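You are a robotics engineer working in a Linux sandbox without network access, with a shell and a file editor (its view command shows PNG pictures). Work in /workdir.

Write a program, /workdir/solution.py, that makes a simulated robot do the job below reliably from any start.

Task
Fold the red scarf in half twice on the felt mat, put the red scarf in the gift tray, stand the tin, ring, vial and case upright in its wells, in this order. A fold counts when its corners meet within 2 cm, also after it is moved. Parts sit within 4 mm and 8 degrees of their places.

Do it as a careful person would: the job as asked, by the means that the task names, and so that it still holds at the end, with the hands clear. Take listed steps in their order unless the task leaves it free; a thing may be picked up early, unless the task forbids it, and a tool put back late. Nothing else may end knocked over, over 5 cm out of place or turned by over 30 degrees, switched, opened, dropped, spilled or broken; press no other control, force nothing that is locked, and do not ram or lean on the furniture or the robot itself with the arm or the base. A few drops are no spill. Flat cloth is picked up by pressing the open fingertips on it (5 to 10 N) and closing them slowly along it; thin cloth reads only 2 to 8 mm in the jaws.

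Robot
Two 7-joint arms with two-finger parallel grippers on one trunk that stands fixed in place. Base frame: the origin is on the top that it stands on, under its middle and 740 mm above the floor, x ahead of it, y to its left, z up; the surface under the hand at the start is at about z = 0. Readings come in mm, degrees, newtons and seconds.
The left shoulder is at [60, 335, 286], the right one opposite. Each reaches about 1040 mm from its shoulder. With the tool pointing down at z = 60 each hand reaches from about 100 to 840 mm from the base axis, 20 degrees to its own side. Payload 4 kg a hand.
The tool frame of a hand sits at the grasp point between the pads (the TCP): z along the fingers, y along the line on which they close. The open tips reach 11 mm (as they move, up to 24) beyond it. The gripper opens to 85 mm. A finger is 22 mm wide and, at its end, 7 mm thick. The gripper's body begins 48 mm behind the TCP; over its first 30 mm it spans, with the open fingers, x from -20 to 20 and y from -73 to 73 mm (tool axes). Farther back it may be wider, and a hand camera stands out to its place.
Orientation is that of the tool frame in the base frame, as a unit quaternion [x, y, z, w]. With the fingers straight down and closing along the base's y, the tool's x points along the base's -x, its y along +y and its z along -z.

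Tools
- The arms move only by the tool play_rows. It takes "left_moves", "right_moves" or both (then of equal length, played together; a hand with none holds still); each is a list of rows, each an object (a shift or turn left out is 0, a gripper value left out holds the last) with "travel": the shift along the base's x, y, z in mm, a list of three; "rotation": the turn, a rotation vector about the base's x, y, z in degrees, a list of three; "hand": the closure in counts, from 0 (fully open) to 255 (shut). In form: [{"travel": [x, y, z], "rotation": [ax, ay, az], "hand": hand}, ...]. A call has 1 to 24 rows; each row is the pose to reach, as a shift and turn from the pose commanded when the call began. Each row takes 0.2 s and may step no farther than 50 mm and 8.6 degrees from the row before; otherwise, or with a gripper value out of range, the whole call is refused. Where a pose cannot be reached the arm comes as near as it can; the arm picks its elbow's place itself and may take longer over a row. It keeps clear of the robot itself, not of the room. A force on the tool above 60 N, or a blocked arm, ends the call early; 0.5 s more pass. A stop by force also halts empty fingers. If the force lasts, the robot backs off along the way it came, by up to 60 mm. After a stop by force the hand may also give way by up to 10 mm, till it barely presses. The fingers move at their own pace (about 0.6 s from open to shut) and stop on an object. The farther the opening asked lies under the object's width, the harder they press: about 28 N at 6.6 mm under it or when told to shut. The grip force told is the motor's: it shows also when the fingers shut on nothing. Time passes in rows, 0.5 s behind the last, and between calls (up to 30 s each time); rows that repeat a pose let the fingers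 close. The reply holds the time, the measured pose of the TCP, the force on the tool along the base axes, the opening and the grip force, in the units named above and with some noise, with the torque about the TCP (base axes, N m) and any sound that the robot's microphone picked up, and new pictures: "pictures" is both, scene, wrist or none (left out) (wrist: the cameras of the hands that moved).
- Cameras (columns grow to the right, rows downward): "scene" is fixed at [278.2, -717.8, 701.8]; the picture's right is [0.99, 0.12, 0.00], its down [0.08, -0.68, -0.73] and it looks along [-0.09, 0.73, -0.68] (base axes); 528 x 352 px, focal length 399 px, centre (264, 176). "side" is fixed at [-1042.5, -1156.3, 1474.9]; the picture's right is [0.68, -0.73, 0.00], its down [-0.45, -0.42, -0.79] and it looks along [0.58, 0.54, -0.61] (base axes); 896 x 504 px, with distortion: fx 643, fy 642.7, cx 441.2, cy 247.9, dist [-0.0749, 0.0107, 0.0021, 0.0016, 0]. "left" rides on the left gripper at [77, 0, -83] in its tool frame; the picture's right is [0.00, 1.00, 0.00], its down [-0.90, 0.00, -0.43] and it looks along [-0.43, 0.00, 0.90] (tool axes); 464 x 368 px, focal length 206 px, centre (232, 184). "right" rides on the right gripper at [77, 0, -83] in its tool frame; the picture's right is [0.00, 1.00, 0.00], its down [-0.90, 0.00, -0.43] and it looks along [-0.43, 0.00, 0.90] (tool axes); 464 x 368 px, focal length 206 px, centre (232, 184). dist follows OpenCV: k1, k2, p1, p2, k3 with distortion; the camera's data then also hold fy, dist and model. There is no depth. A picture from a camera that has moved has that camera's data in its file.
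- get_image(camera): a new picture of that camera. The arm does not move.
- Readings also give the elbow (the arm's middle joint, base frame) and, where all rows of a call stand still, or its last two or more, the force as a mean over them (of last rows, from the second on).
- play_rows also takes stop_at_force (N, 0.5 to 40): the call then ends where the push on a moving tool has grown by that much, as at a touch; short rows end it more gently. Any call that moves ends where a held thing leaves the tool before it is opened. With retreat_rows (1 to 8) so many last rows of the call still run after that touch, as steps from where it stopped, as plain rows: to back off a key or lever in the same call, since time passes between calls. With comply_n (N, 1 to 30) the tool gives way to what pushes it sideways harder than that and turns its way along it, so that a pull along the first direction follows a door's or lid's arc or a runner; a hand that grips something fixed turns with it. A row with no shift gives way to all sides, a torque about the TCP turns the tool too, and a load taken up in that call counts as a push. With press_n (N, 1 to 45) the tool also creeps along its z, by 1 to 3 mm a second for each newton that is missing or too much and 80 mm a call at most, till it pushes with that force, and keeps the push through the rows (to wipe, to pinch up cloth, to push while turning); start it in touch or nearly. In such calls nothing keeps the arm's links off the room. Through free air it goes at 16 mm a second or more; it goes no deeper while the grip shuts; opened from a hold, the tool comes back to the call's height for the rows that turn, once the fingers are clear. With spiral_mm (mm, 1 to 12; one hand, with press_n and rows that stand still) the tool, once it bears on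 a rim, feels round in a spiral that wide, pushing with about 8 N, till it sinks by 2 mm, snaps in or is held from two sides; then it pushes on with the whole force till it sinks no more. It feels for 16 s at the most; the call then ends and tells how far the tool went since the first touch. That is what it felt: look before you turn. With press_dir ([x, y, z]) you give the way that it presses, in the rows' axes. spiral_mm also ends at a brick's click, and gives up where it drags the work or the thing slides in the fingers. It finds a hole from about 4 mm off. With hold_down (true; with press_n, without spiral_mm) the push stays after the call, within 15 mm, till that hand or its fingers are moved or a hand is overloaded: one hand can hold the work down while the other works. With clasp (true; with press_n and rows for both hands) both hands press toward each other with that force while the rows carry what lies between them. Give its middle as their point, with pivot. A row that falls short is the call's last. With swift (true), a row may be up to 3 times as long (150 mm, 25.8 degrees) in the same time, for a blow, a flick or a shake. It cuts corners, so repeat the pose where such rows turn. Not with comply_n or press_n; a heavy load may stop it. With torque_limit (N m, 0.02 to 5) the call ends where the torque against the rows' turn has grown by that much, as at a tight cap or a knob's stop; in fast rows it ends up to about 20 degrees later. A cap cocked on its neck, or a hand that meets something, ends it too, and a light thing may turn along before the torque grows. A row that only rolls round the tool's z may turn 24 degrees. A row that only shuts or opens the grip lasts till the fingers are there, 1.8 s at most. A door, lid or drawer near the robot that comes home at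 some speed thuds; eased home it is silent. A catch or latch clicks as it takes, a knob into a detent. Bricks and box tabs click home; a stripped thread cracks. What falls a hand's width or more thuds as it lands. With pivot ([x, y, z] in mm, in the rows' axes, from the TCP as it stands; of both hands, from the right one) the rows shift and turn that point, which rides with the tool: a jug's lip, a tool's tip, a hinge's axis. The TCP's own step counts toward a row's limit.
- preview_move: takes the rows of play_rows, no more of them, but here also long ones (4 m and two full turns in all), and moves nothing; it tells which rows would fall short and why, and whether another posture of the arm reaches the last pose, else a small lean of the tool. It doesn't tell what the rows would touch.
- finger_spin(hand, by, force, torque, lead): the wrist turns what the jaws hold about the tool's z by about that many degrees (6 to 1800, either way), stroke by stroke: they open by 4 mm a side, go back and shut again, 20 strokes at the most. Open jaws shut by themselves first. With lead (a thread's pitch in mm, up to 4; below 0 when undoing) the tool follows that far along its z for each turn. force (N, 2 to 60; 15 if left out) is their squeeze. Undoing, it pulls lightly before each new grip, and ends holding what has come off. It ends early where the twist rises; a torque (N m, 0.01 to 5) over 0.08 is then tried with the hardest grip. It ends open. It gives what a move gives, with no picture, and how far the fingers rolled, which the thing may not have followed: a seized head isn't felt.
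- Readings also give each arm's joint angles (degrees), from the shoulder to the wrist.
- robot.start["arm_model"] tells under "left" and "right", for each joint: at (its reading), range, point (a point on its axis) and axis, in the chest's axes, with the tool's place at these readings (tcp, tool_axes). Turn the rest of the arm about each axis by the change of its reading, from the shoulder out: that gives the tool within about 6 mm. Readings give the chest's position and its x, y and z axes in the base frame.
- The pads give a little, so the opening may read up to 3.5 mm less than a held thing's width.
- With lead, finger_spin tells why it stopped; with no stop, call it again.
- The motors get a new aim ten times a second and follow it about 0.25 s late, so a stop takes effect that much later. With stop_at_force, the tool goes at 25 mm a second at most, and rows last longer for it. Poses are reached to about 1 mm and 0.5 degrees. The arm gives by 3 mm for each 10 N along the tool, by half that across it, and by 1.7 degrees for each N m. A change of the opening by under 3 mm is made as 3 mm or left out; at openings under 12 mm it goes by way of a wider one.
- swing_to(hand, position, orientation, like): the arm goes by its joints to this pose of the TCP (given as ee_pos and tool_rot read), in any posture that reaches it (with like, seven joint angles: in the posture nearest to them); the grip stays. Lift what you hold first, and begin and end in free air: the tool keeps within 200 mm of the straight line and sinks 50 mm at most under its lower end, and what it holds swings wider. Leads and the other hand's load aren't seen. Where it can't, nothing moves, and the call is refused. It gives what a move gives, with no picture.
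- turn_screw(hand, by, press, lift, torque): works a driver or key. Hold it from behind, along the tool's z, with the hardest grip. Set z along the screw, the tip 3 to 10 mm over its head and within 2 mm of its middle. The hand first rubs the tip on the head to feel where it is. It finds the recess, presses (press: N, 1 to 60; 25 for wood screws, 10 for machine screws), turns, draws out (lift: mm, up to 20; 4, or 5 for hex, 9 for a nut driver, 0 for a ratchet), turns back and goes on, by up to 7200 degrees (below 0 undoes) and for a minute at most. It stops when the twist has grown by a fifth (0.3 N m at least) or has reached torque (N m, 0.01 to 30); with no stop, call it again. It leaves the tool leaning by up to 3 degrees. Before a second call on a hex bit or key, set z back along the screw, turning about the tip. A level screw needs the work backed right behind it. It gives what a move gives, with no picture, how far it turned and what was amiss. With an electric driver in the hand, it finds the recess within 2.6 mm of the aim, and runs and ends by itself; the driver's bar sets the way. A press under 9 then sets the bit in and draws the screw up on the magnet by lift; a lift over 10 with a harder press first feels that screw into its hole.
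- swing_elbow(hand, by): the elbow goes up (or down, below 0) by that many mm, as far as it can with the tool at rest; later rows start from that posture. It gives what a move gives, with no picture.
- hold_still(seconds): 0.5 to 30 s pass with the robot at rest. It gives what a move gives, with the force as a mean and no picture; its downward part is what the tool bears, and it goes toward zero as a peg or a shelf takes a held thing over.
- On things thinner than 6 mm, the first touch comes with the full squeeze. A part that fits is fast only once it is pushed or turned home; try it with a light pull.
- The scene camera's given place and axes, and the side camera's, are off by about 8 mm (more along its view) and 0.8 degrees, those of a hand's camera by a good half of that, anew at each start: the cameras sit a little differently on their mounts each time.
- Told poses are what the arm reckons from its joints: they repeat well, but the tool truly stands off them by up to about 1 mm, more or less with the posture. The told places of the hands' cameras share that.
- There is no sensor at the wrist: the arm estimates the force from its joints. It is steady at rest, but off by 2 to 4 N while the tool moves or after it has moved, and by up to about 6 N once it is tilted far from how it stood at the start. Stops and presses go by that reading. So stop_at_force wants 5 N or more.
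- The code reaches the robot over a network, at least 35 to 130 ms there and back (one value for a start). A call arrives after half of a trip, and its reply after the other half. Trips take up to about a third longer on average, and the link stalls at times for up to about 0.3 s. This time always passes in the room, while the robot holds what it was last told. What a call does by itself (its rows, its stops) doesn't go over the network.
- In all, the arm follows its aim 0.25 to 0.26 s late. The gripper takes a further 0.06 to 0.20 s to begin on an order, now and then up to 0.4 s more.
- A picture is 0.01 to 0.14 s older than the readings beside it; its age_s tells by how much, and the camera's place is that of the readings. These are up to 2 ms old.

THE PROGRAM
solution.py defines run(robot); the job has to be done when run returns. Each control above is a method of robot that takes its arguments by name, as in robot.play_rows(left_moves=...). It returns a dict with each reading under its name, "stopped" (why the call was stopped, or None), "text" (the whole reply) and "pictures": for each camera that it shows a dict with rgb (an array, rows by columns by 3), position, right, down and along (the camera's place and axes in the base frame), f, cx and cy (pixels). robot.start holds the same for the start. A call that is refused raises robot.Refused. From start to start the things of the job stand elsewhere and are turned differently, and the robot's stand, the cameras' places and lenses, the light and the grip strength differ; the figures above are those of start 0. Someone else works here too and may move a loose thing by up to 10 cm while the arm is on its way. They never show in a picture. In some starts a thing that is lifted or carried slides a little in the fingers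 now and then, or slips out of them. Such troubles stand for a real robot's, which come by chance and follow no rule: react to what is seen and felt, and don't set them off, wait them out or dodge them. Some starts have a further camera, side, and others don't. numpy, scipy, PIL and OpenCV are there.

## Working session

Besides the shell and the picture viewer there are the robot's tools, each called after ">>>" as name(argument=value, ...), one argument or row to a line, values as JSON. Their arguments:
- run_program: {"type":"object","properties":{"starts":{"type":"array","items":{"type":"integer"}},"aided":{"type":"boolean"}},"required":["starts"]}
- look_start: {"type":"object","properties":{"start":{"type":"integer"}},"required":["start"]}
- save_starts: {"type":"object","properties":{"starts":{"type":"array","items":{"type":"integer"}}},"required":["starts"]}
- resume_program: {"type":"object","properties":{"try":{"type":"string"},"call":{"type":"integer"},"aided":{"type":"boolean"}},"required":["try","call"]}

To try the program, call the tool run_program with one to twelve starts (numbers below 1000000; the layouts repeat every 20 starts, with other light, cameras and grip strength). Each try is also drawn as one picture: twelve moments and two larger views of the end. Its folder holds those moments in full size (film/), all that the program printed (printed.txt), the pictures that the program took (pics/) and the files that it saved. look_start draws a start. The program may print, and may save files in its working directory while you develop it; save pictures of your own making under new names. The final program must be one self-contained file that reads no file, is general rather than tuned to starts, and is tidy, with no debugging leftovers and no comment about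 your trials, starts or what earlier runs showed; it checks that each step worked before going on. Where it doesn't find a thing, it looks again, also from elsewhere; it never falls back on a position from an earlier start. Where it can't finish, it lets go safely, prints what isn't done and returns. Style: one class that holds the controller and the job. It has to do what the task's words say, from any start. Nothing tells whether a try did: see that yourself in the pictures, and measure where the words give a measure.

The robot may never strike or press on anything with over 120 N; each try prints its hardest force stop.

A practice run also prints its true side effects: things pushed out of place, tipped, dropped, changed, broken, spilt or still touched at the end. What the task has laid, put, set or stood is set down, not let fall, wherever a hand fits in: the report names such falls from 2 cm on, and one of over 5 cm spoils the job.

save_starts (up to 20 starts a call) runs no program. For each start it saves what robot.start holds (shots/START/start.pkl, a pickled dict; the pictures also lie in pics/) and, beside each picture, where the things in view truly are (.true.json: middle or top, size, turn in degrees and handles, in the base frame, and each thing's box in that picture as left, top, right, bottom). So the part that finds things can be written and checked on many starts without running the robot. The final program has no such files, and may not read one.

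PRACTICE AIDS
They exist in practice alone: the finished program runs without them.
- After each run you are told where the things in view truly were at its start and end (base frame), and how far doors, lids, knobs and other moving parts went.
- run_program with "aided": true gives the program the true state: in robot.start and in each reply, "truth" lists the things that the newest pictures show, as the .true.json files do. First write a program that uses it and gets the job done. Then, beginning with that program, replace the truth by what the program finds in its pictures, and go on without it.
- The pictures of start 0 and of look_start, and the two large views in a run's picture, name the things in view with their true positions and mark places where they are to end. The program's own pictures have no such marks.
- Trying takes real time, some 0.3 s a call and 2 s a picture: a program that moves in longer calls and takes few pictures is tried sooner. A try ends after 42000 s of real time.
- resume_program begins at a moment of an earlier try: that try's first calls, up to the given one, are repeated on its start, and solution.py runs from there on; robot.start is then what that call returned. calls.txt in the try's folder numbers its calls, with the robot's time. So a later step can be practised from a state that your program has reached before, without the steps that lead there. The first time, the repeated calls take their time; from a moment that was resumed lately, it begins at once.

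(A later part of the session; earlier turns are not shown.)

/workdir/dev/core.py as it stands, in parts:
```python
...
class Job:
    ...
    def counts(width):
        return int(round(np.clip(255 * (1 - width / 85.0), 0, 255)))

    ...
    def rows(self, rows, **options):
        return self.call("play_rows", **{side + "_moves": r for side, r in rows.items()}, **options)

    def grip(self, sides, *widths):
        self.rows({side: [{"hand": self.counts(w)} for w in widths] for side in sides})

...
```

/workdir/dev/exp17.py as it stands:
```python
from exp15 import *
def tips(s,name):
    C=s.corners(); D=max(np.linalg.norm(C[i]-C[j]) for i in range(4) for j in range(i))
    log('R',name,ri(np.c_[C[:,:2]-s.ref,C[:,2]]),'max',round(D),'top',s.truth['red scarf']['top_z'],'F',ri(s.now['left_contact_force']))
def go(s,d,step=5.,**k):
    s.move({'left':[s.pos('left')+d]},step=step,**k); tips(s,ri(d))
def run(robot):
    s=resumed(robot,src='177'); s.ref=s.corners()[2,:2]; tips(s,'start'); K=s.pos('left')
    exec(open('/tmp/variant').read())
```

```bash
cd /workdir && cat dev/p4_parts.py; cat dev/exp15.py
```

```text
    # ------------------------------------------------------------------ handling the parts

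    def well(self, name):
        return self.insert[:2] + self.turned([PARTS[name][2], 0], self.insert[5])

    def study_wells(self):
        """Measures the insert from two sides and notes which parts stand in their wells. Gives the views."""
        for _ in range(3):
            self.rise("right", 130.0)
            above = self.within("right", self.insert[:2] + self.turned([10, 0], self.insert[5]), 240, 640)
            views = [self.view_from("right", above, 130.0, yaw + self.insert[5]) for yaw in (270, 180)]
            if all(views):
                pose, support = self.fit(views, "insert", self.snap(views[0], "insert", self.insert, 12)[0])
                if support > 0.45:
                    self.insert = pose
                    seated = [name for name in PARTS if name in self.done + [self.astray] and self.seated(name, views)]
                    self.done = [step for step in self.done if step not in PARTS] + seated
                    return views
            self.find_tray()
        raise RuntimeError("the wells cannot be made out")

    def seated(self, name, views):
        """Whether a part stands on the floor of its well."""
        home = np.r_[self.well(name), WELL_FLOOR, 0, 0, self.insert[5]]
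        pose, support = self.fit(views, name, home, free=(0, 1, 2), reaches=(4, 3, 2))
        self.report(name, home, pose, support)
        return support > 0.6 and np.linalg.norm(pose[:2] - home[:2]) < 3.5 and pose[2] < WELL_FLOOR + HIGH[name]

    def report(self, *args):
        pass

    def search(self, name, mistaken):
        """Looks at the table round the tray, from one place after the other, until the part seems to show."""
        def fresh(place):
            return all(np.linalg.norm(place - other) > 25 for other in mistaken)

        self.rise("right", 200.0)
        best = LIKELY
        for offset in ((120, -70), (-60, -110), (260, -110), (60, 90), (-200, -80), (330, 60)):
            point = self.within("right", self.insert[:2] + self.turned(offset, self.insert[5]), 320, 600)
            view = np.linalg.norm(point) > 230 and self.view_from(
                "right", point, 330.0, 180.0 + self.bearing(point - self.shoulder["right"][:2]))
            if not view:
                continue
            for other in PARTS:
                if other not in self.done:
                    pose, support = self.find_part(view, other, fresh)
                    if support > (best if other == name else SURE[other] + 0.1):
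                        self.loose[other], best = pose, support if other == name else best
            if best > SURE[name] + 0.1:
                break
        return name in self.loose

    def holding(self, name, foot, yaw, tilt):
        """The pose of the hand that holds a part with its foot here: the fingers leave its lowest 10 mm free."""
        rot = self.tool(yaw, tilt)
        c, s = self.heading(abs(tilt))
        return foot + (10.5 + 11 * s + 8 * c) * UP - (self.tip(PARTS[name][0]) - 8) * rot.apply(UP), rot

    def crowding(self, name, pos, rot):
        """How near the open hand comes to the other parts, the tray and the robot's own posts; 0 when clear."""
        half = PARTS[name][0] / 2 + OPEN_BY / 2 + 4
        balls = np.array([[x, s * half, 14, 5] for x in (-7, 7) for s in (-1, 1)]
                         + [[0, s * 55, -62, 24] for s in (-1, 1)] + [[84, s * 12, -86, 16] for s in (-1, 1)], float)
        spots = pos + rot.apply(balls[:, :3])
        posts = [(pose[:2], PARTS[other][0] * (0.7 if other == "case" else 0.5), PARTS[other][1])
                 for other, pose in self.loose.items() if other != name]
        posts += [(self.shoulder["right"][:2], 55, 400), (self.chest[:2], 60, 900)]
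        gaps = [np.maximum(np.linalg.norm(spots[:, :2] - place, axis=1) - radius, spots[:, 2] - top)
                for place, radius, top in posts]
        x, y = self.turned(spots[:, :2] - self.insert[:2], -self.insert[5]).T
        gaps.append(np.max([np.abs(x) - 109, np.abs(y - 107) - 150, spots[:, 2] - 30], 0))
        return float(np.clip(10 + balls[:, 3] - np.min(gaps, 0), 0, None).sum())

    def plan(self, name, pose, ruled_out):
        """Yaw at the part, yaw at the well and the tilt kept between them, so that the part stays upright."""
        def awkward(foot, yaw, tilt):
            pos, rot = self.holding(name, foot, yaw, tilt)
            twist = (yaw - self.bearing(self.wrist("right", pos, rot))) % 360
            return 10 * (self.strain("right", pos, rot) + max(0, abs(twist - 180) - 160))

        seat = np.r_[self.well(name), WELL_FLOOR]
        plans = []
        for tilt in range(0, 37, 3):
            drop = min((self.insert[5] + a for a in (180, 0)), key=lambda yaw: awkward(seat, yaw, tilt))
            for yaw in (pose[5] + np.arange(0, 360, 90) if name == "case" else np.arange(0, 360, 15)):
                if all(abs((yaw - other + 180) % 360 - 180) > 20 for other in ruled_out):
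                    cost = (tilt + awkward(seat, drop, tilt) + awkward(pose[:3], yaw, tilt)
                            + 3 * self.crowding(name, *self.holding(name, pose[:3], yaw, tilt))
                            + 6 * abs(self.heading(yaw - self.insert[5])[0]) + 0.01 * abs(yaw % 360 - 200))
                    plans.append((cost, yaw, drop, tilt))
        if not plans:
            raise RuntimeError(f"the hand cannot get at the {name}")
        return min(plans)[1:]

    def approach(self, name):
        """Comes down over a part, look by look, following it if it is moved. Gives the grasp that fits, or None."""
        mistaken, ruled_out, plan, planned, level = [], [], None, None, 0
        for _ in range(24):
            if name not in self.loose and not self.search(name, mistaken):
                return None
            pose = self.loose[name]
            if plan is None or np.linalg.norm(pose[:2] - planned[:2]) > 8:
                plan, planned, level = self.plan(name, pose, ruled_out), pose, 0
            yaw, drop, tilt = plan
            yaw += (pose[5] - planned[5] + 45) % 90 - 45
            pos, rot = self.holding(name, pose[:3], yaw, tilt)
            if level == len(HOVERS):
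                return pose, yaw, drop, tilt
            self.rise("right", pos[2] + HOVERS[level])
            if not self.travel("right", pos + HOVERS[level] * UP, rot, grip=PARTS[name][0] + OPEN_BY):
                ruled_out.append(yaw)
                plan = None
                continue
            seen, support = self.find_part(self.look("right"), name, lambda place: np.linalg.norm(place - pose[:2]) < 130)
            self.report(name, pose, seen, support)
            if support < SURE[name]:
                if level == 0:
                    mistaken.append(pose[:2])
                del self.loose[name]
                plan, ruled_out = None, []
                continue
            self.loose[name] = seen
            level += np.linalg.norm(seen[:2] - pose[:2]) < (8 if level == 0 else 2.5)
        return None

    def holds(self, name):
        return abs(self.width("right") - PARTS[name][0] + 1.5) < 3.5 and self.now["right_grip_force"] > 6

    def in_hand(self, name, foot, turn):
        """Measures how far the held part has slid down. Gives its foot in the tool's frame; None if gone or askew."""
        view, rot = self.look("right"), self.ori("right")
        if not self.holds(name):
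            return None
        expected = np.r_[self.pos("right") + rot.apply(foot), 0, 0, self.bearing(rot.apply([0, 1, 0])) + turn]
        pose, support = max((self.fit([view], name, expected - [0, 0, slid, 0, 0, 0], free=(2,))
                             for slid in (0, 4, 8, 12)), key=lambda found: found[1])
        self.report(name, expected, pose, support)
        return rot.inv().apply(pose[:3] - self.pos("right")) if support > 0.3 else None

    def set_down(self):
        """Lowers the hand until what it holds, or a finger, bears on something, and lets go."""
        if self.now["right_grip_force"] > 6 and self.width("right") > 10:
            self.move({"right": [np.r_[self.pos("right")[:2], 22.0]]}, step=4.0, stop_at_force=6.0)
        self.grip(["right"], self.width("right") + 7)
        self.move({"right": [self.pos("right") + 30 * UP]}, step=10.0)

    def pick(self, name, pose, yaw, tilt):
        """Grips a part and lifts it. Gives its foot in the tool's frame, or None."""
        width = PARTS[name][0]
        pos, rot = self.holding(name, pose[:3], yaw, tilt)
        self.move({"right": [(pos + (HOVERS[-1] - 4) * UP, rot)]})
        if self.move({"right": [(pos, rot)]}, step=6.0, stop_at_force=8.0):
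            self.grip(["right"], width - np.interp(self.strength["right"], (20, 32), (9, 2)))
            if self.holds(name):
                foot = self.ori("right").inv().apply(pose[:3] - self.pos("right")) * (1, 0, 1)
                self.move({"right": [pos + CARRY * UP]}, step=12.0)
                held = self.in_hand(name, foot, 0.0)
                if held is not None and np.linalg.norm(held - foot) < 4:
                    return foot
                self.set_down()
        self.grip(["right"], width + OPEN_BY)
        return None

    def carry(self, name, foot, place, rot):
        """Takes the held part over a place, as low as the things on its way allow. Tells whether it arrives."""
        way = np.array([pos[:2] for pos, _ in self.orbit("right", np.r_[place, CARRY] - rot.apply(foot), rot, 20.0)])
        tops = [CARRY - 12]
        for other, (width, height, _) in PARTS.items():
            at = self.well(other) if other in self.done else self.loose.get(other, way[0])[:2]
            if other != name and np.linalg.norm(way - at, axis=1).min() < 0.7 * (width + PARTS[name][0]) + 15:
                tops.append(height + WELL_FLOOR * (other in self.done))
        goal = np.r_[place, max(tops) + 12] - rot.apply(foot)
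        self.rise("right", goal[2])
        return self.move({"right": self.orbit("right", goal, rot, 20.0)}) and self.holds(name)

    def seat(self, name, foot, rot):
        """Sets the part that is held over its well into it, and lets go."""
        def hand(z):
            return np.r_[self.well(name), z] - rot.apply(foot), rot

        self.move({"right": [hand(INSERT_TOP + 20)]}, step=12.0)
        held = self.in_hand(name, foot, 0.0)
        if held is not None and np.linalg.norm(held - foot) > 3:
            foot = held
        if self.holds(name):
            self.move({"right": [hand(INSERT_TOP + 6)]}, step=12.0)
            self.move({"right": [hand(WELL_FLOOR - 1.5)]}, step=2.0, stop_at_force=6.0)
        if self.holds(name) and self.pos("right")[2] > hand(WELL_FLOOR + 2.5)[0][2]:
            self.rows({"right": [{}] * 3}, press_n=10.0, press_dir=[0, 0, -1], spiral_mm=4.0)
        clear = np.r_[self.turned([0, max(0.0, PARTS[name][0] - 32) / 9], self.insert[5]), 0.5]     # of the tray's wall
        self.rows({"right": [{"hand": self.counts(PARTS[name][0] + 5), "travel": clear.tolist()}] * 3})
        self.move({"right": [self.pos("right") + 36 * UP]}, step=9.0)

    def stand(self, name, views):
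        """One try at standing a part in its well."""
        grasp = self.approach(name)
        if grasp is None:
            raise RuntimeError(f"the {name} is not in sight")
        pose, yaw, drop, tilt = grasp
        foot = self.pick(name, pose, yaw, tilt)
        if foot is None:
            return
        self.astray, rot = name, self.tool(drop, tilt)
        del self.loose[name]
        if self.carry(name, foot, self.well(name), rot):
            self.seat(name, foot, rot)
        else:
            self.set_down()

    def stand_parts(self):
        for _ in range(14):
            views = self.study_wells()
            waiting = [name for name in PARTS if name not in self.done]
            if not waiting:
                return
            self.stand(waiting[0], views)
        raise RuntimeError("the parts do not stay in their wells")

    # ------------------------------------------------------------------ the job

    def let_go(self):
        """Sets down whatever a hand still holds, opens the jaws and lifts the hands."""
        for side in SIDES:
            try:
                if self.now[side + "_grip_force"] > 5 and self.width(side) > 0.25:
                    self.move({side: [np.r_[self.pos(side)[:2], 30.0]]}, step=10.0, stop_at_force=8.0)
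                self.grip([side], min(85.0, self.width(side) + 25))
                self.rise(side, 200.0)
            except self.robot.Refused as refusal:
                print(f"The {side} hand could not be cleared: {refusal}")

    def work(self):
        try:
            self.survey()
            crease, angle = self.fold_once()
            self.done.append("first fold")
            corner = self.fold_again(crease, angle)
            self.done.append("second fold")
            self.stow_scarf(corner, angle)
            self.done.append("scarf in the tray")
            self.stand_parts()
            self.rise("right", 220.0)
            print("The scarf lies folded in the tray and the four parts stand in their wells.")
        except (RuntimeError, self.robot.Refused) as trouble:
            self.let_go()
            missing = [step for step in ("first fold", "second fold", "scarf in the tray", *PARTS)
                       if step not in self.done]
            print(f"Stopped: {trouble}. Not done: {', '.join(missing)}.")


def run(robot):
    Job(robot).work()
from wrap import *
import glob
RUN=int(re.findall(r'/(\d+)_start',os.getcwd())[-1])
def resumed(robot,cls=W,src='148'):
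    base=pickle.load(open('/workdir/shots/0/start.pkl','rb'))
    class R:
        def __getattr__(s,k): return getattr(robot,k)
    r=R(); r.start={**base,**robot.start}; s=cls(r)
    for h in SIDES:
        d=pickle.load(open(sorted(glob.glob(f'/workdir/runs/{src}_start{START}/v*ridge_{h}.pkl'))[0],'rb')); s.mount[h]=d['mount']; s.insert=d['insert']
    s.scarf={h:np.array([s.insert[0]+108,s.insert[1]+537,0.]) for h in SIDES}
    v=re.findall(r'R var (\S+) (\S+)',open(f'/workdir/runs/{src}_start{START}/log.txt').read())[0]; s.strength=dict(zip(SIDES,map(float,v)))
    s.rows({'right':[{}]},pictures='scene'); return s
def stow(s):
    try: s.stow_scarf(s.corners()[:,:2].mean(0),0.)
    except RuntimeError as e: s.let_go()
```

```bash
cd /workdir && cat dev/p2_vision.py; cat solution.py
```

```text
    # ------------------------------------------------------------------ pictures

    @staticmethod
    def develop(picture):
        """A view: the picture's tones and the camera as the arm tells it."""
        rgb = np.asarray(picture["rgb"], np.float32)
        logs = np.log(cv2.GaussianBlur(rgb, (0, 0), 0.6) + 6)
        return {"tones": np.dstack([logs.mean(2), logs[..., 0] - logs[..., 1], logs[..., 2] - logs[..., 1]]),
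                "redness": rgb[..., 0] - rgb[..., 1],
                "told": (np.array(picture["position"], float),
                         np.array([picture[k] for k in ("right", "down", "along")], float).T),
                "f": picture["f"], "centre": np.array([picture["cx"], picture["cy"]]) - 0.5}

    @staticmethod
    def mounted(view, mount):
        """The view with its camera corrected by a shift and a turn on its mount."""
        eye, axes = view["told"]
        return dict(view, eye=eye + axes @ mount[:3], axes=axes @ Rot.from_rotvec(np.radians(mount[3:])).as_matrix())

    def look(self, side):
        view = self.develop(self.rows({side: [{}]}, pictures="wrist")["pictures"][side])
        if side not in self.cast:
            self.learn_cast(side, view)
        view["tones"] -= self.cast.get(side, 0.0)
        return self.mounted(view, self.mount[side])

    def learn_cast(self, side, view):
        """Takes the colour cast of a camera and the light from the felt round the scarf, once that shows."""
        scarf = self.cloth(view)
        felt = cv2.dilate(scarf, np.ones((25, 25), np.uint8)) > cv2.dilate(scarf, np.ones((9, 9), np.uint8))
        if scarf.sum() > 3000:
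            self.cast[side] = (np.median(view["tones"][felt], 0) - FELT) * (RED + BLUE)

    @staticmethod
    def project(view, points):
        local = (points - view["eye"]) @ view["axes"]
        return view["f"] * local[..., :2] / np.maximum(local[..., 2:], 1e-3) + view["centre"]

    @staticmethod
    def ground(view, pixels, z):
        """Where the rays through these pixels meet the level z; rays that do not go down end far away."""
        rays = np.c_[(pixels - view["centre"]) / view["f"], np.ones(len(pixels))] @ view["axes"].T
        return view["eye"][:2] + rays[:, :2] * (z - view["eye"][2]) / np.minimum(rays[:, 2:], -1e-3)

    @staticmethod
    def sample(image, pixels):
        """Values between the pixels; NaN outside the picture."""
        if image.ndim == 3:
            return np.stack([Job.sample(image[..., k], pixels) for k in range(3)], -1)
        return map_coordinates(image, [pixels[..., 1], pixels[..., 0]], order=1, cval=np.nan)

    @staticmethod
    def heading(angle):
        return np.array([np.cos(np.radians(angle)), np.sin(np.radians(angle))])

    @staticmethod
    def bearing(vector):
        return float(np.degrees(np.arctan2(vector[1], vector[0])))

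    @staticmethod
    def turned(vectors, angle):
        c, s = Job.heading(angle)
        return np.asarray(vectors, float) @ np.array([[c, s], [-s, c]])

    # ------------------------------------------------------------------ seeing the scarf

    @staticmethod
    def cloth(view):
        """Mask of the largest red patch, with the dots of its pattern filled."""
        tones = view["tones"]
        red = ((tones[..., 1] > 0.65) & (tones[..., 2] > -0.25)).astype(np.uint8)
        red = cv2.morphologyEx(red, cv2.MORPH_CLOSE, np.ones((9, 9), np.uint8))
        patches = cv2.findContours(red, cv2.RETR_EXTERNAL, cv2.CHAIN_APPROX_NONE)[0]
        mask = np.zeros_like(red)
        if patches:
            cv2.drawContours(mask, [max(patches, key=cv2.contourArea)], 0, 1, -1)
        return mask

    def hem(self, view):
        """Pixels, to a fraction, at which the scarf borders on the mat."""
        contours = cv2.findContours(self.cloth(view), cv2.RETR_EXTERNAL, cv2.CHAIN_APPROX_NONE)[0]
        if not contours or len(contours[0]) < 40:
            return np.empty((0, 2))
        border = contours[0][:, 0].astype(float)
        along = np.roll(border, -4, 0) - np.roll(border, 4, 0)
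        outward = np.c_[-along[:, 1], along[:, 0]] / np.maximum(np.linalg.norm(along, axis=1), 1e-6)[:, None]
        probes = border[:, None] + np.arange(-3, 3.01, 0.5)[:, None] * outward[:, None]
        redness, tones = self.sample(view["redness"], probes), self.sample(view["tones"], probes)
        inner, outer = redness[:, :3].max(1), redness[:, -1]
        on_mat = ((tones[:, -1, 0] > tones[:, 0, 0] - 0.35) & (tones[:, -1, 1] < 0.25) & (tones[:, -1, 2] > -0.35)
                  & (inner - outer > 20))
        share = np.clip((redness - outer[:, None]) / np.maximum(inner - outer, 1)[:, None], 0, 1)
        return (border + (0.5 * share[:, 3:].sum(1) - 1.75)[:, None] * outward)[on_mat]

    def flat_scarf(self, views):
        """Rough middle and angle of the flat scarf, or None unless all of it shows."""
        points = np.vstack([self.ground(v, self.hem(v), MAT) for v in views]).astype(np.float32)
        if len(points) < 100:
            return None
        middle, size, angle = cv2.minAreaRect(points)
        if np.abs(np.array(size) - SCARF).max() > 30:
            return None
        return np.r_[middle, (angle + 45) % 90 - 45]

    def calibrate(self, views, square):
        """Finds the camera's mount and the scarf's square that agree best with its hem in all views."""
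        hems = [self.hem(v)[::2] for v in views]

        def misfit(x):
            points = np.vstack([self.ground(self.mounted(v, x[:6]), h, MAT) for v, h in zip(views, hems)])
            return np.r_[np.abs(self.turned(points - x[6:8], -x[8])).max(1) - x[9] / 2, x[:3] / 5, x[3:6] / 0.5]

        rough = least_squares(misfit, np.r_[np.zeros(6), square, SCARF], loss="soft_l1", f_scale=5)
        fine = least_squares(misfit, rough.x, loss="cauchy", f_scale=0.6)
        errors = np.split(np.abs(fine.fun[:-6]), np.cumsum([len(h) for h in hems])[:-1])
        return fine.x[:6], fine.x[6:9], max(np.percentile(e, 70) for e in errors if len(e))

    # ------------------------------------------------------------------ seeing rigid things
    # A thing is drawn as edge points: place, direction, and the mix of tones that rises by 1 to the right of it.

    @staticmethod
    def arc(radius, z, rise, middle=(0.0, 0.0), toward=0.0, span=360.0, count=32):
        angles = np.radians(toward + ((np.arange(count) + 0.5) / count - 0.5) * span)
        c, s = np.cos(angles), np.sin(angles)
        return np.c_[middle[0] + radius * c, middle[1] + radius * s, np.full(count, z), -s, c, np.zeros(count),
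                     np.tile(rise, (count, 1))]

    @staticmethod
    def stroke(start, end, rise, count=8):
        start, span = np.array(start, float), np.subtract(end, start)
        return np.c_[start + np.linspace(0.14, 0.86, count)[:, None] * span,
                     np.tile(np.r_[span / np.linalg.norm(span), rise], (count, 1))]

    def flanks(self, radius, height, toward, rise):
        """The two sides of an upright cylinder that is seen from this bearing; the tones rise inward."""
        flank = radius * self.heading(toward + 90)
        return np.vstack([self.stroke(np.r_[flank, height], np.r_[flank, 0], rise, 6),
                          self.stroke(np.r_[-flank, 0], np.r_[-flank, height], rise, 6)])

    def square(self, side, z, rises, middle=(0.0, 0.0)):
        corners = [np.r_[self.heading(90 * k - 45) * side / 2 ** 0.5 + middle, z] for k in range(5)]
        return np.vstack([self.stroke(a, b, rise, 10) for a, b, rise in zip(corners, corners[1:], rises)])

    def drawing(self, name, eye):
        """The edges of a thing, in its own frame, that a camera at eye sees."""
        if name == "tin":
            return np.vstack([self.arc(24.1, 25.0, -BLUE / 0.13 - LIGHT / 0.3), self.arc(20.5, 25.0, -RED / 0.08)])
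        near = self.bearing(eye)
        if name == "ring":
            return np.vstack([self.arc(10.55, 26.3, LIGHT / 0.3, count=24), self.flanks(16.2, 25, near, (RED - BLUE) / 0.1),
                              self.arc(15.2, 1.0, (BLUE - RED) / 0.15, toward=near, span=170, count=12),
                              self.arc(16.2, 25.0, (BLUE - RED) / 0.08, toward=near + 180, span=170, count=6)])
        if name == "vial":
            return np.vstack([self.arc(8.6, 31.3, (-RED - 0.2 * LIGHT) / 0.2, toward=near, span=130, count=16),
                              self.arc(9.85, 41.4, -LIGHT / 0.15, toward=near, span=170, count=12),
                              self.flanks(11.1, 30, near, -(RED + 0.2 * LIGHT) / 0.15)])
        if name == "case":
            walls = [eye[:2] @ self.heading(90 * k) > 22 + 0.05 * eye[2] for k in range(4)]
            return self.square(44.0, 29.0, [-LIGHT / 0.3 if shows else (RED - BLUE) / 0.35 for shows in walls])
        edges = [self.stroke((106, 41.4, INSERT_TOP), (-106, 41.4, INSERT_TOP), (LIGHT - RED) / 0.3, 24)]
        for part, (width, _, place) in PARTS.items():
            if part in self.done:
                seat = np.r_[place, 0, WELL_FLOOR, np.zeros(6)]
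                edges.append(self.drawing(part, eye - seat[:3]) + seat)
            elif part == self.astray:
                continue
            elif part == "case":
                edges.append(self.square(width + 2, INSERT_TOP, [LIGHT / 0.12] * 4, (place, 0)))
            else:
                edges.append(self.arc(width / 2 + 1, INSERT_TOP, LIGHT / 0.12, (place, 0)))
        return np.vstack(edges)

    @staticmethod
    def attitude(pose):
        return Rot.from_euler("zyx", pose[:2:-1], degrees=True)

    def seen_edges(self, view, name, pose):
        return self.drawing(name, self.attitude(pose).inv().apply(view["eye"] - pose[:3]))

    def imaged(self, view, edges, pose):
        """Pixels of the edge points of a thing at this pose, and the normals there."""
        turn = self.attitude(pose).as_matrix().T
        points = edges[:, :3] @ turn + pose[:3]
        pixels = self.project(view, points)
        along = self.project(view, points + 0.5 * edges[:, 3:6] @ turn) - pixels
        return pixels, np.c_[-along[:, 1], along[:, 0]] / np.maximum(np.linalg.norm(along, axis=1), 1e-9)[:, None]

    def contrast(self, view, edges, pixels, normals):
        step = self.sample(view["tones"], pixels + normals) - self.sample(view["tones"], pixels - normals)
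        return np.nan_to_num((step * edges[:, 6:]).sum(-1))

    def snap(self, view, name, pose, reach):
        """Slides a thing's drawing over the picture by up to reach pixels; gives the best pose and its support."""
        edges = self.seen_edges(view, name, pose)
        pixels, normals = self.imaged(view, edges, pose)
        grid = np.arange(-reach, reach + 0.1, max(1.0, reach / 8))
        shifts = np.stack(np.meshgrid(grid, grid), -1).reshape(-1, 2)
        support = np.clip(self.contrast(view, edges, pixels + shifts[:, None], normals), -1, 1).mean(1)
        level = pose[2] + edges[:, 2].mean()
        anchor = self.project(view, np.r_[pose[:2], level])
        place = self.ground(view, anchor + shifts[[support.argmax()]], level)[0]
        return np.r_[place, pose[2:]], support.max()

    def fit(self, views, name, pose, free=None, reaches=(4, 2)):
        """Draws a thing onto the nearest edges in the views; gives its pose and the share of it that shows."""
        pose = np.array(pose, float)
        free = list(free or ((0, 1, 5) if name in ("case", "insert") else (0, 1)))
        for reach in reaches:
            matches = []
            for view in views:
                edges = self.seen_edges(view, name, pose)
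                pixels, normals = self.imaged(view, edges, pose)
                steps = np.arange(-reach - 0.5, reach + 0.51, 0.5)
                rise = self.contrast(view, edges, pixels + steps[:, None, None] * normals, normals)
                best = (rise * np.exp(-0.5 * (steps[:, None] / reach) ** 2))[1:-1].argmax(0) + 1
                before, peak, after = (rise[best + k, np.arange(len(best))] for k in (-1, 0, 1))
                nudge = np.clip(0.25 * (after - before) / np.maximum(2 * peak - before - after, 1e-6), -0.5, 0.5)
                matches.append((view, edges, pixels + (steps[best] + nudge)[:, None] * normals, normals,
                                np.sqrt(np.clip(peak, 0, 1))))

            def misfit(change, start=pose, matches=matches):
                trial = start.copy()
                trial[free] += change
                return np.concatenate([((self.imaged(v, e, trial)[0] - found) * n).sum(1) * weight
                                       for v, e, found, n, weight in matches] + [change / 100])

            pose[free] += least_squares(misfit, np.zeros(len(free)), loss="cauchy", f_scale=reach / 5).x
        rises = [self.contrast(v, e, *self.imaged(v, e, pose)) for v, e, *_ in matches]
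        return pose, float(np.clip(np.concatenate(rises), -1, 1).mean())

    def find_insert(self, view):
        """Pose of the purple insert, its y toward the tray's bay, or None."""
        tones = view["tones"]
        purple = ((tones[..., 1] > 0.17) & (tones[..., 1] < 0.55) & (tones[..., 2] > 0.11)).astype(np.uint8)
        purple = cv2.morphologyEx(purple, cv2.MORPH_OPEN, np.ones((3, 3), np.uint8))
        for patch in cv2.findContours(purple, cv2.RETR_EXTERNAL, cv2.CHAIN_APPROX_NONE)[0]:
            points = self.ground(view, patch[:, 0].astype(float), INSERT_TOP).astype(np.float32)
            middle, size, angle = cv2.minAreaRect(points)
            if 180 < max(size) < 230 and 50 < min(size) < 100:
                angle += 90 * (size[1] > size[0])
                starts = [self.snap(view, "insert", np.r_[middle, 0, 0, 0, (a + 180) % 360 - 180], 8)[0]
                          for a in (angle, angle + 180)]
                pose, support = max((self.fit([view], "insert", p) for p in starts), key=lambda found: found[1])
                if support > 0.35:
                    return pose
        return None

    def in_tray_frame(self, points):
        return self.turned(points[..., :2] - self.insert[:2], -self.insert[5])

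    def on_table(self, place):
        """Whether a part could stand here: round the tray, clear of it and of the robot's posts."""
        x, y = self.in_tray_frame(place)
        return (abs(x) < 450 and -300 < y < 260 and not (abs(x) < 115 and -50 < y < 262)
                and min(np.linalg.norm(place - post[:2]) for post in (self.chest, self.shoulder["right"])) > 60)

    def blobs(self, view, name, level):
        """Places, on this level, of the patches that have a part's colour and size; the clearest first."""
        tone, size, _, reds, blues = CUES[name]
        size *= view["f"] / (view["eye"][2] - level)
        cue = (view["tones"] @ tone).astype(np.float32)
        peaks = cv2.GaussianBlur(cue, (0, 0), 0.5 * size) - cv2.GaussianBlur(cue, (0, 0), 1.2 * size)
        _, red, blue = cv2.split(cv2.GaussianBlur(view["tones"], (0, 0), 1.0))
        tinted = (reds[0] < red) & (red < reds[1]) & (blues[0] < blue) & (blue < blues[1])
        rows, columns = np.nonzero((peaks == maximum_filter(peaks, 7)) & (peaks > 0.02) & tinted)
        return self.ground(view, np.c_[columns, rows][np.argsort(-peaks[rows, columns])].astype(float), level)

    def find_part(self, view, name, allowed):
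        """Pose and support of the likeliest upright part at the places on the table that are allowed."""
        reach = round(12 * view["f"] / (view["eye"][2] - CUES[name][2]))
        yaws = range(0, 90, 10) if name == "case" else (0,)
        places = [place for place in self.blobs(view, name, CUES[name][2]) if self.on_table(place) and allowed(place)]
        starts = [self.snap(view, name, np.r_[place, 0, 0, 0, yaw], reach)
                  for place in places[:36 // len(yaws)] for yaw in yaws]
        fits = [self.fit([view], name, pose) for pose, _ in sorted(starts, key=lambda start: -start[1])[:3]]
        return max(fits, key=lambda found: found[1], default=(None, 0.0))
import sys; sys.path.insert(0,'/workdir/dev')
from exp17 import *
```

```bash
cd /workdir && cat > /tmp/variant <<'EOF'
s.rows({'left':[{'hand':s.counts(12),'travel':[-5,0,0]}]*2}); tips(s,'open12'); go(s,[0,0,12],6.); s.grip(['left'],22.); tips(s,'open22'); go(s,[0,0,60],20.)
EOF
cat lg.py
```

```text
import sys,re,glob
run=sys.argv[1]; pat=sys.argv[2] if len(sys.argv)>2 else '.'; only=sys.argv[3:] 
for f in sorted(glob.glob(f'runs/{run}_start*/log.txt'),key=lambda f:int(f.split('start')[1].split('/')[0])):
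    st=f.split('start')[1].split('/')[0]
    if only and st not in only: continue
    print('==',st)
    for l in open(f):
        if re.search(pat,l): print(re.sub(r' r\d+ t=[\d.]+','',re.sub(r' q\[[^\]]*\]','',l.rstrip()))[:330])
```

>>> resume_program(
  try="177_start69",
  call=46,
  aided=true,
)

```text
start 69: the program ran to its end; ended at 107 s after 5 calls; force stops 0; side effects: none; picture: runs/182_start69/film.png
truly, at the start (base frame, mm): red scarf middle [350.0, -97.0, 3.0], its own corners [[170.0, 83.0, 3.0], [170.0, -277.0, 3.0], [530.0, -277.0, 3.0], [530.0, 83.0, 3.0]], 100% lying open; felt mat top [410.0, -77.0, 3.0], turned 90.0 degrees; gift tray top [242.0, -488.0, 4.0], turned 90.0 degrees; hair pin tin middle [11.0, -748.0, 13.0], turned 102.0 degrees; wooden scarf ring middle [230.0, -786.0, 13.0], turned 176.0 degrees; glitter vial middle [86.0, -677.0, 21.0], turned -39.0 degrees; brooch case middle [464.0, -746.0, 15.0], turned -91.0 degrees; small wicker basket middle [462.0, -536.0, 20.0], turned -96.0 degrees; gift tray middle [242.0, -528.0, 15.0], turned -90.0 degrees; folded teal t-shirt middle [295.0, 318.0, 31.0], turned -89.0 degrees; folded teal t-shirt middle [305.0, 322.0, 10.0], turned -91.0 degrees
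truly, at the end (base frame, mm): red scarf middle [376.0, -87.0, 10.0], its own corners [[466.0, -169.0, 4.0], [460.0, -163.0, 3.0], [464.0, -167.0, 4.0], [452.0, -174.0, 4.0]], 24% lying open; felt mat top [410.0, -77.0, 3.0], turned 90.0 degrees; gift tray top [242.0, -488.0, 4.0], turned 90.0 degrees; hair pin tin middle [11.0, -748.0, 13.0], turned 102.0 degrees; wooden scarf ring middle [230.0, -786.0, 13.0], turned 176.0 degrees; glitter vial middle [86.0, -677.0, 21.0], turned -39.0 degrees; brooch case middle [464.0, -746.0, 15.0], turned -91.0 degrees; small wicker basket middle [462.0, -536.0, 20.0], turned -96.0 degrees; gift tray middle [242.0, -528.0, 15.0], turned -90.0 degrees
```

>>> resume_program(
  try="177_start62",
  call=47,
  aided=true,
)

```text
start 62: the program ran to its end; ended at 111 s after 5 calls; force stops 0; side effects: none; picture: runs/183_start62/film.png
truly, at the start (base frame, mm): red scarf middle [400.0, 153.0, 3.0], its own corners [[220.0, 333.0, 3.0], [220.0, -27.0, 3.0], [580.0, -27.0, 3.0], [580.0, 333.0, 3.0]], 100% lying open; felt mat top [460.0, 173.0, 3.0], turned 90.0 degrees; gift tray top [292.0, -238.0, 4.0], turned 90.0 degrees; hair pin tin middle [545.0, -533.0, 13.0], turned -57.0 degrees; wooden scarf ring middle [162.0, -542.0, 13.0], turned -142.0 degrees; glitter vial middle [369.0, -502.0, 21.0], turned 82.0 degrees; brooch case middle [301.0, -531.0, 15.0], turned -171.0 degrees; hair stick pattern card middle [619.0, -845.0, 133.0], turned -90.0 degrees; bare hair stick middle [232.0, -647.0, 22.0], turned -90.0 degrees; bare hair stick middle [232.0, -685.0, 22.0], turned -90.0 degrees; bare hair stick middle [232.0, -723.0, 22.0], turned -90.0 degrees; stick rest middle [210.0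, -685.0, 11.0], turned -90.0 degrees; small wicker basket middle [531.0, -291.0, 20.0], turned -88.0 degrees; gift tray middle [292.0, -278.0, 15.0], turned -90.0 degrees; pearl bead middle [260.0, -830.0, 11.0], turned -90.0 degrees; pearl bead middle [210.0, -830.0, 11.0], turned -90.0 degrees
truly, at the end (base frame, mm): red scarf middle [378.0, 32.0, 8.0], its own corners [[471.0, -52.0, 4.0], [459.0, -48.0, 3.0], [464.0, -51.0, 4.0], [465.0, -53.0, 4.0]], 26% lying open; felt mat top [460.0, 173.0, 3.0], turned 90.0 degrees; gift tray top [292.0, -238.0, 4.0], turned 90.0 degrees; hair pin tin middle [545.0, -533.0, 13.0], turned -57.0 degrees; wooden scarf ring middle [162.0, -542.0, 13.0], turned -142.0 degrees; glitter vial middle [369.0, -502.0, 21.0], turned 82.0 degrees; brooch case middle [301.0, -531.0, 15.0], turned -171.0 degrees; small wicker basket middle [531.0, -291.0, 20.0], turned -88.0 degrees; gift tray middle [292.0, -278.0, 15.0], turned -90.0 degrees; bare hair stick middle [232.0, -647.0, 22.0], turned -90.0 degrees
```

>>> resume_program(
  try="177_start70",
  call=46,
  aided=true,
)

```text
start 70: the program ran to its end; ended at 112 s after 5 calls; force stops 0; side effects: none; picture: runs/184_start70/film.png
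truly, at the start (base frame, mm): red scarf middle [400.0, 353.0, 3.0], its own corners [[220.0, 533.0, 3.0], [220.0, 173.0, 3.0], [580.0, 173.0, 3.0], [580.0, 533.0, 3.0]], 100% lying open; felt mat top [460.0, 373.0, 3.0], turned 90.0 degrees; gift tray top [292.0, -37.0, 4.0], turned 90.0 degrees; hair pin tin middle [593.0, -300.0, 13.0], turned 20.0 degrees; wooden scarf ring middle [355.0, -286.0, 13.0], turned 100.0 degrees; glitter vial middle [115.0, -228.0, 21.0], turned -153.0 degrees; brooch case middle [450.0, -291.0, 15.0], turned 18.0 degrees; small wicker basket middle [512.0, -85.0, 20.0], turned -89.0 degrees; gift tray middle [292.0, -77.0, 15.0], turned -90.0 degrees; bare hair stick middle [232.0, -446.0, 22.0], turned -90.0 degrees; bare hair stick middle [232.0, -484.0, 22.0], turned -90.0 degrees; stick rest middle [210.0, -485.0, 11.0], turned -90.0 degrees
truly, at the end (base frame, mm): red scarf middle [385.0, 227.0, 8.0], its own corners [[475.0, 141.0, 4.0], [474.0, 156.0, 3.0], [476.0, 155.0, 4.0], [473.0, 140.0, 3.0]], 26% lying open; felt mat top [460.0, 373.0, 3.0], turned 90.0 degrees; gift tray top [292.0, -37.0, 4.0], turned 90.0 degrees; hair pin tin middle [593.0, -300.0, 13.0], turned 20.0 degrees; wooden scarf ring middle [355.0, -286.0, 13.0], turned 100.0 degrees; glitter vial middle [115.0, -228.0, 21.0], turned -153.0 degrees; brooch case middle [450.0, -291.0, 15.0], turned 18.0 degrees; small wicker basket middle [512.0, -85.0, 20.0], turned -89.0 degrees; gift tray middle [292.0, -77.0, 15.0], turned -90.0 degrees; bare hair stick middle [232.0, -446.0, 22.0], turned -90.0 degrees
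```

```bash
cd /workdir && for r in 182 183 184; do python3 lg.py $r '^R'; done; python3 lg.py 177 '^R (lay1|seen|flip|lifted|held|laid|tray)' 69 62 70
```

```text
== 69
R start [[-1,-4,5],[-4,4,3],[0,0,4],[-13,-7,4]] max 15 top 35.0 F [1,1,1]
R open12 [[0,-3,5],[-4,4,3],[0,0,4],[-13,-7,4]] max 15 top 35.0 F [0,0,1]
R [0,0,12] [[2,-2,4],[-4,4,3],[0,0,4],[-12,-7,4]] max 15 top 34.0 F [1,0,0]
R open22 [[2,-2,4],[-4,4,3],[0,0,4],[-12,-7,4]] max 15 top 34.0 F [1,0,0]
R [0,0,60] [[2,-2,4],[-4,4,3],[0,0,4],[-12,-7,4]] max 15 top 34.0 F [0,0,-2]
== 62
R start [[6,-1,5],[-5,3,3],[0,0,4],[1,-2,4]] max 12 top 27.0 F [0,-2,1]
R open12 [[7,-1,4],[-5,3,3],[0,0,4],[1,-2,4]] max 13 top 26.0 F [1,-1,0]
R [0,0,12] [[7,-1,4],[-5,3,3],[0,0,4],[1,-2,4]] max 13 top 26.0 F [-1,0,0]
R open22 [[7,-1,4],[-5,3,3],[0,0,4],[1,-2,4]] max 13 top 26.0 F [-1,0,0]
R [0,0,60] [[7,-1,4],[-5,3,3],[0,0,4],[1,-2,4]] max 13 top 26.0 F [-1,-1,0]
== 70
R start [[-7,-18,3],[-2,1,3],[0,0,4],[-4,-15,3]] max 20 top 28.0 F [0,-2,1]
R open12 [[-2,-15,4],[-2,1,3],[0,0,4],[-3,-15,3]] max 16 top 27.0 F [1,-1,0]
R [0,0,12] [[-1,-14,4],[-2,1,3],[0,0,4],[-3,-15,3]] max 16 top 27.0 F [1,-2,-1]
R open22 [[-1,-14,4],[-2,1,3],[0,0,4],[-3,-15,3]] max 16 top 27.0 F [1,-2,-1]
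R [0,0,60] [[-1,-14,4],[-2,1,3],[0,0,4],[-3,-15,3]] max 16 top 27.0 F [1,0,-2]
== 62
R lay1 [148,145,156,158] d [-10,2] [-11,2]
R seen [156.6,180.3] [154.6,-179.8] shift [5.1,-4.7]
R flip [-183,-6] [[0,1],[-15,3],[-10,0],[-8,-1]] z [4,3,4,4] max 15 top 26 op 0.26
R lifted 0.00 w2.1 [[-17,0],[-31,-2],[-29,-7],[-30,-4]] z [14,16,17,17] max 14 top 110 op 0.18
R lifted tip [-18,4]
R held [[40,4],[26,3],[29,-3],[27,-1]] max 15 w 2.1 2.1 mid [-12,61,-35]
R laid [[41,4],[25,3],[27,-2],[25,-2]] max 17 w 2.1 2.1 mid [46,-4,-23]
R tray [[16,-15],[-8,8],[-10,5],[1,3]] z [28,13,16,26] max 36 top 37 op 0.21
== 69
R lay1 [150,146,153,160] d [-10,5] [-7,5]
R seen [160.1,179.9] [153.5,-183.8] shift [1.5,-4.6]
R flip [-175,0] [[0,6],[-11,8],[-7,4],[-17,-1]] z [3,3,4,4] max 18 top 33 op 0.25
R lifted 0.00 w2.1 [[-12,18],[-16,4],[-17,-2],[-27,12]] z [9,13,16,16] max 22 top 113 op 0.17
R lifted tip [-17,6]
R held [[32,15],[24,1],[26,-8],[19,7]] max 25 w 2.1 2.1 mid [-14,61,-32]
R laid [[33,16],[23,0],[23,-8],[18,7]] max 26 w 2.1 2.1 mid [49,-1,-21]
R tray [[4,-12],[3,-1],[-6,5],[-2,9]] z [14,4,5,5] max 24 top 37 op 0.19
== 70
R lay1 [160,160,163,160] d [0,2] [-3,2]
R seen [158.7,179.9] [161.9,-179.3] shift [9.3,-8.9]
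R flip [-180,-5] [[1,4],[-6,15],[-4,14],[-7,-1]] z [4,3,4,3] max 16 top 26 op 0.26
R lifted 0.00 w2.0 [[-8,6],[-9,12],[-7,10],[-22,-4]] z [14,12,13,20] max 22 top 114 op 0.18
R lifted tip [-11,10]
R held [[32,3],[31,5],[31,1],[27,-5]] max 15 w 2.0 2.4 mid [-16,57,-38]
R laid [[30,2],[30,5],[29,0],[20,-6]] max 15 w 2.0 2.4 mid [48,-4,-24]
R tray [[2,-4],[2,-2],[-2,0],[-2,6]] z [40,5,5,4] max 37 top 40 op 0.2
```

```bash
cd /workdir && cat dev/exp16.py | head -30; grep -n "def release" -A22 runs/174_start*/../../dev/old_p3_*.txt | head -60; ls runs/174_start* -d; ls runs/174_start60 2>/dev/null | head -30
```

```text
from exp15 import *
def tips(s,name,ref):
    C=s.corners(); D=max(np.linalg.norm(C[i]-C[j]) for i in range(4) for j in range(i))
    log('R',name,ri(np.c_[C[:,:2]-ref,C[:,2]]),'max',round(D),'mid',ri(s.in_tray_frame(np.array(s.truth['red scarf']['centre']))-[0,BAY]))
def pat(s,held,W,yaw=90.,step=12.,w=0.):
    stroke=[np.r_[held+s.turned([x,y],s.insert[5]),z] for x,y,z in W]
    _,rot=s.leaning('right',min(stroke,key=lambda p:p[2])+24*UP,yaw); f=rot.apply(UP)
    path=[(p-24*f+10*np.linalg.norm(f[:2])*UP,rot) for p in stroke]
    s.move({'right':path[:1]},grip=w); s.move({'right':path[1:]},step=step); tips(s,'down '+ri(s.now['right_contact_force']),held)
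    s.move({'right':[s.pos('right')+50*UP]},step=12.); tips(s,'after',held)
def run(robot):
    s=resumed(robot,src='177'); held=(s.pos('right')+69*s.ori('right').apply(UP))[:2]
    log('R held',ri(s.in_tray_frame(held)-[0,BAY])); tips(s,'up',held)
    s.move({'left':[s.pos('left')+[40,90,80]]})
    exec(open('/tmp/variant').read())
def drag(s,held,W,steps):
    stroke=[np.r_[held+s.turned([x,y],s.insert[5]),z] for x,y,z in W]
    _,rot=s.leaning('right',min(stroke,key=lambda p:p[2])+24*UP,90.); f=rot.apply(UP)
    path=[(p-24*f+10*np.linalg.norm(f[:2])*UP,rot) for p in stroke]
    s.move({'right':path[:1]},grip=0.); s.move({'right':path[1:]},step=12.); tips(s,'down '+ri(s.now['right_contact_force']),held)
    for d in steps:
        if d=='p': s.press({'right':[{}]*4},4.)
        else: s.move({'right':[s.pos('right')+d]},step=3.)
        tips(s,str(d).replace(' ','')+' z%.1f '%(s.pos('right')[2]-24)+ri(s.now['right_contact_force']),held)
    s.move({'right':[s.pos('right')+50*UP]},step=12.); tips(s,'after',held)
runs/174_start61
runs/174_start62
runs/174_start63
runs/174_start64
runs/174_start65
runs/174_start66
runs/174_start67
runs/174_start70
runs/174_start73
runs/174_start74
runs/174_start76
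runs/174_start78
```

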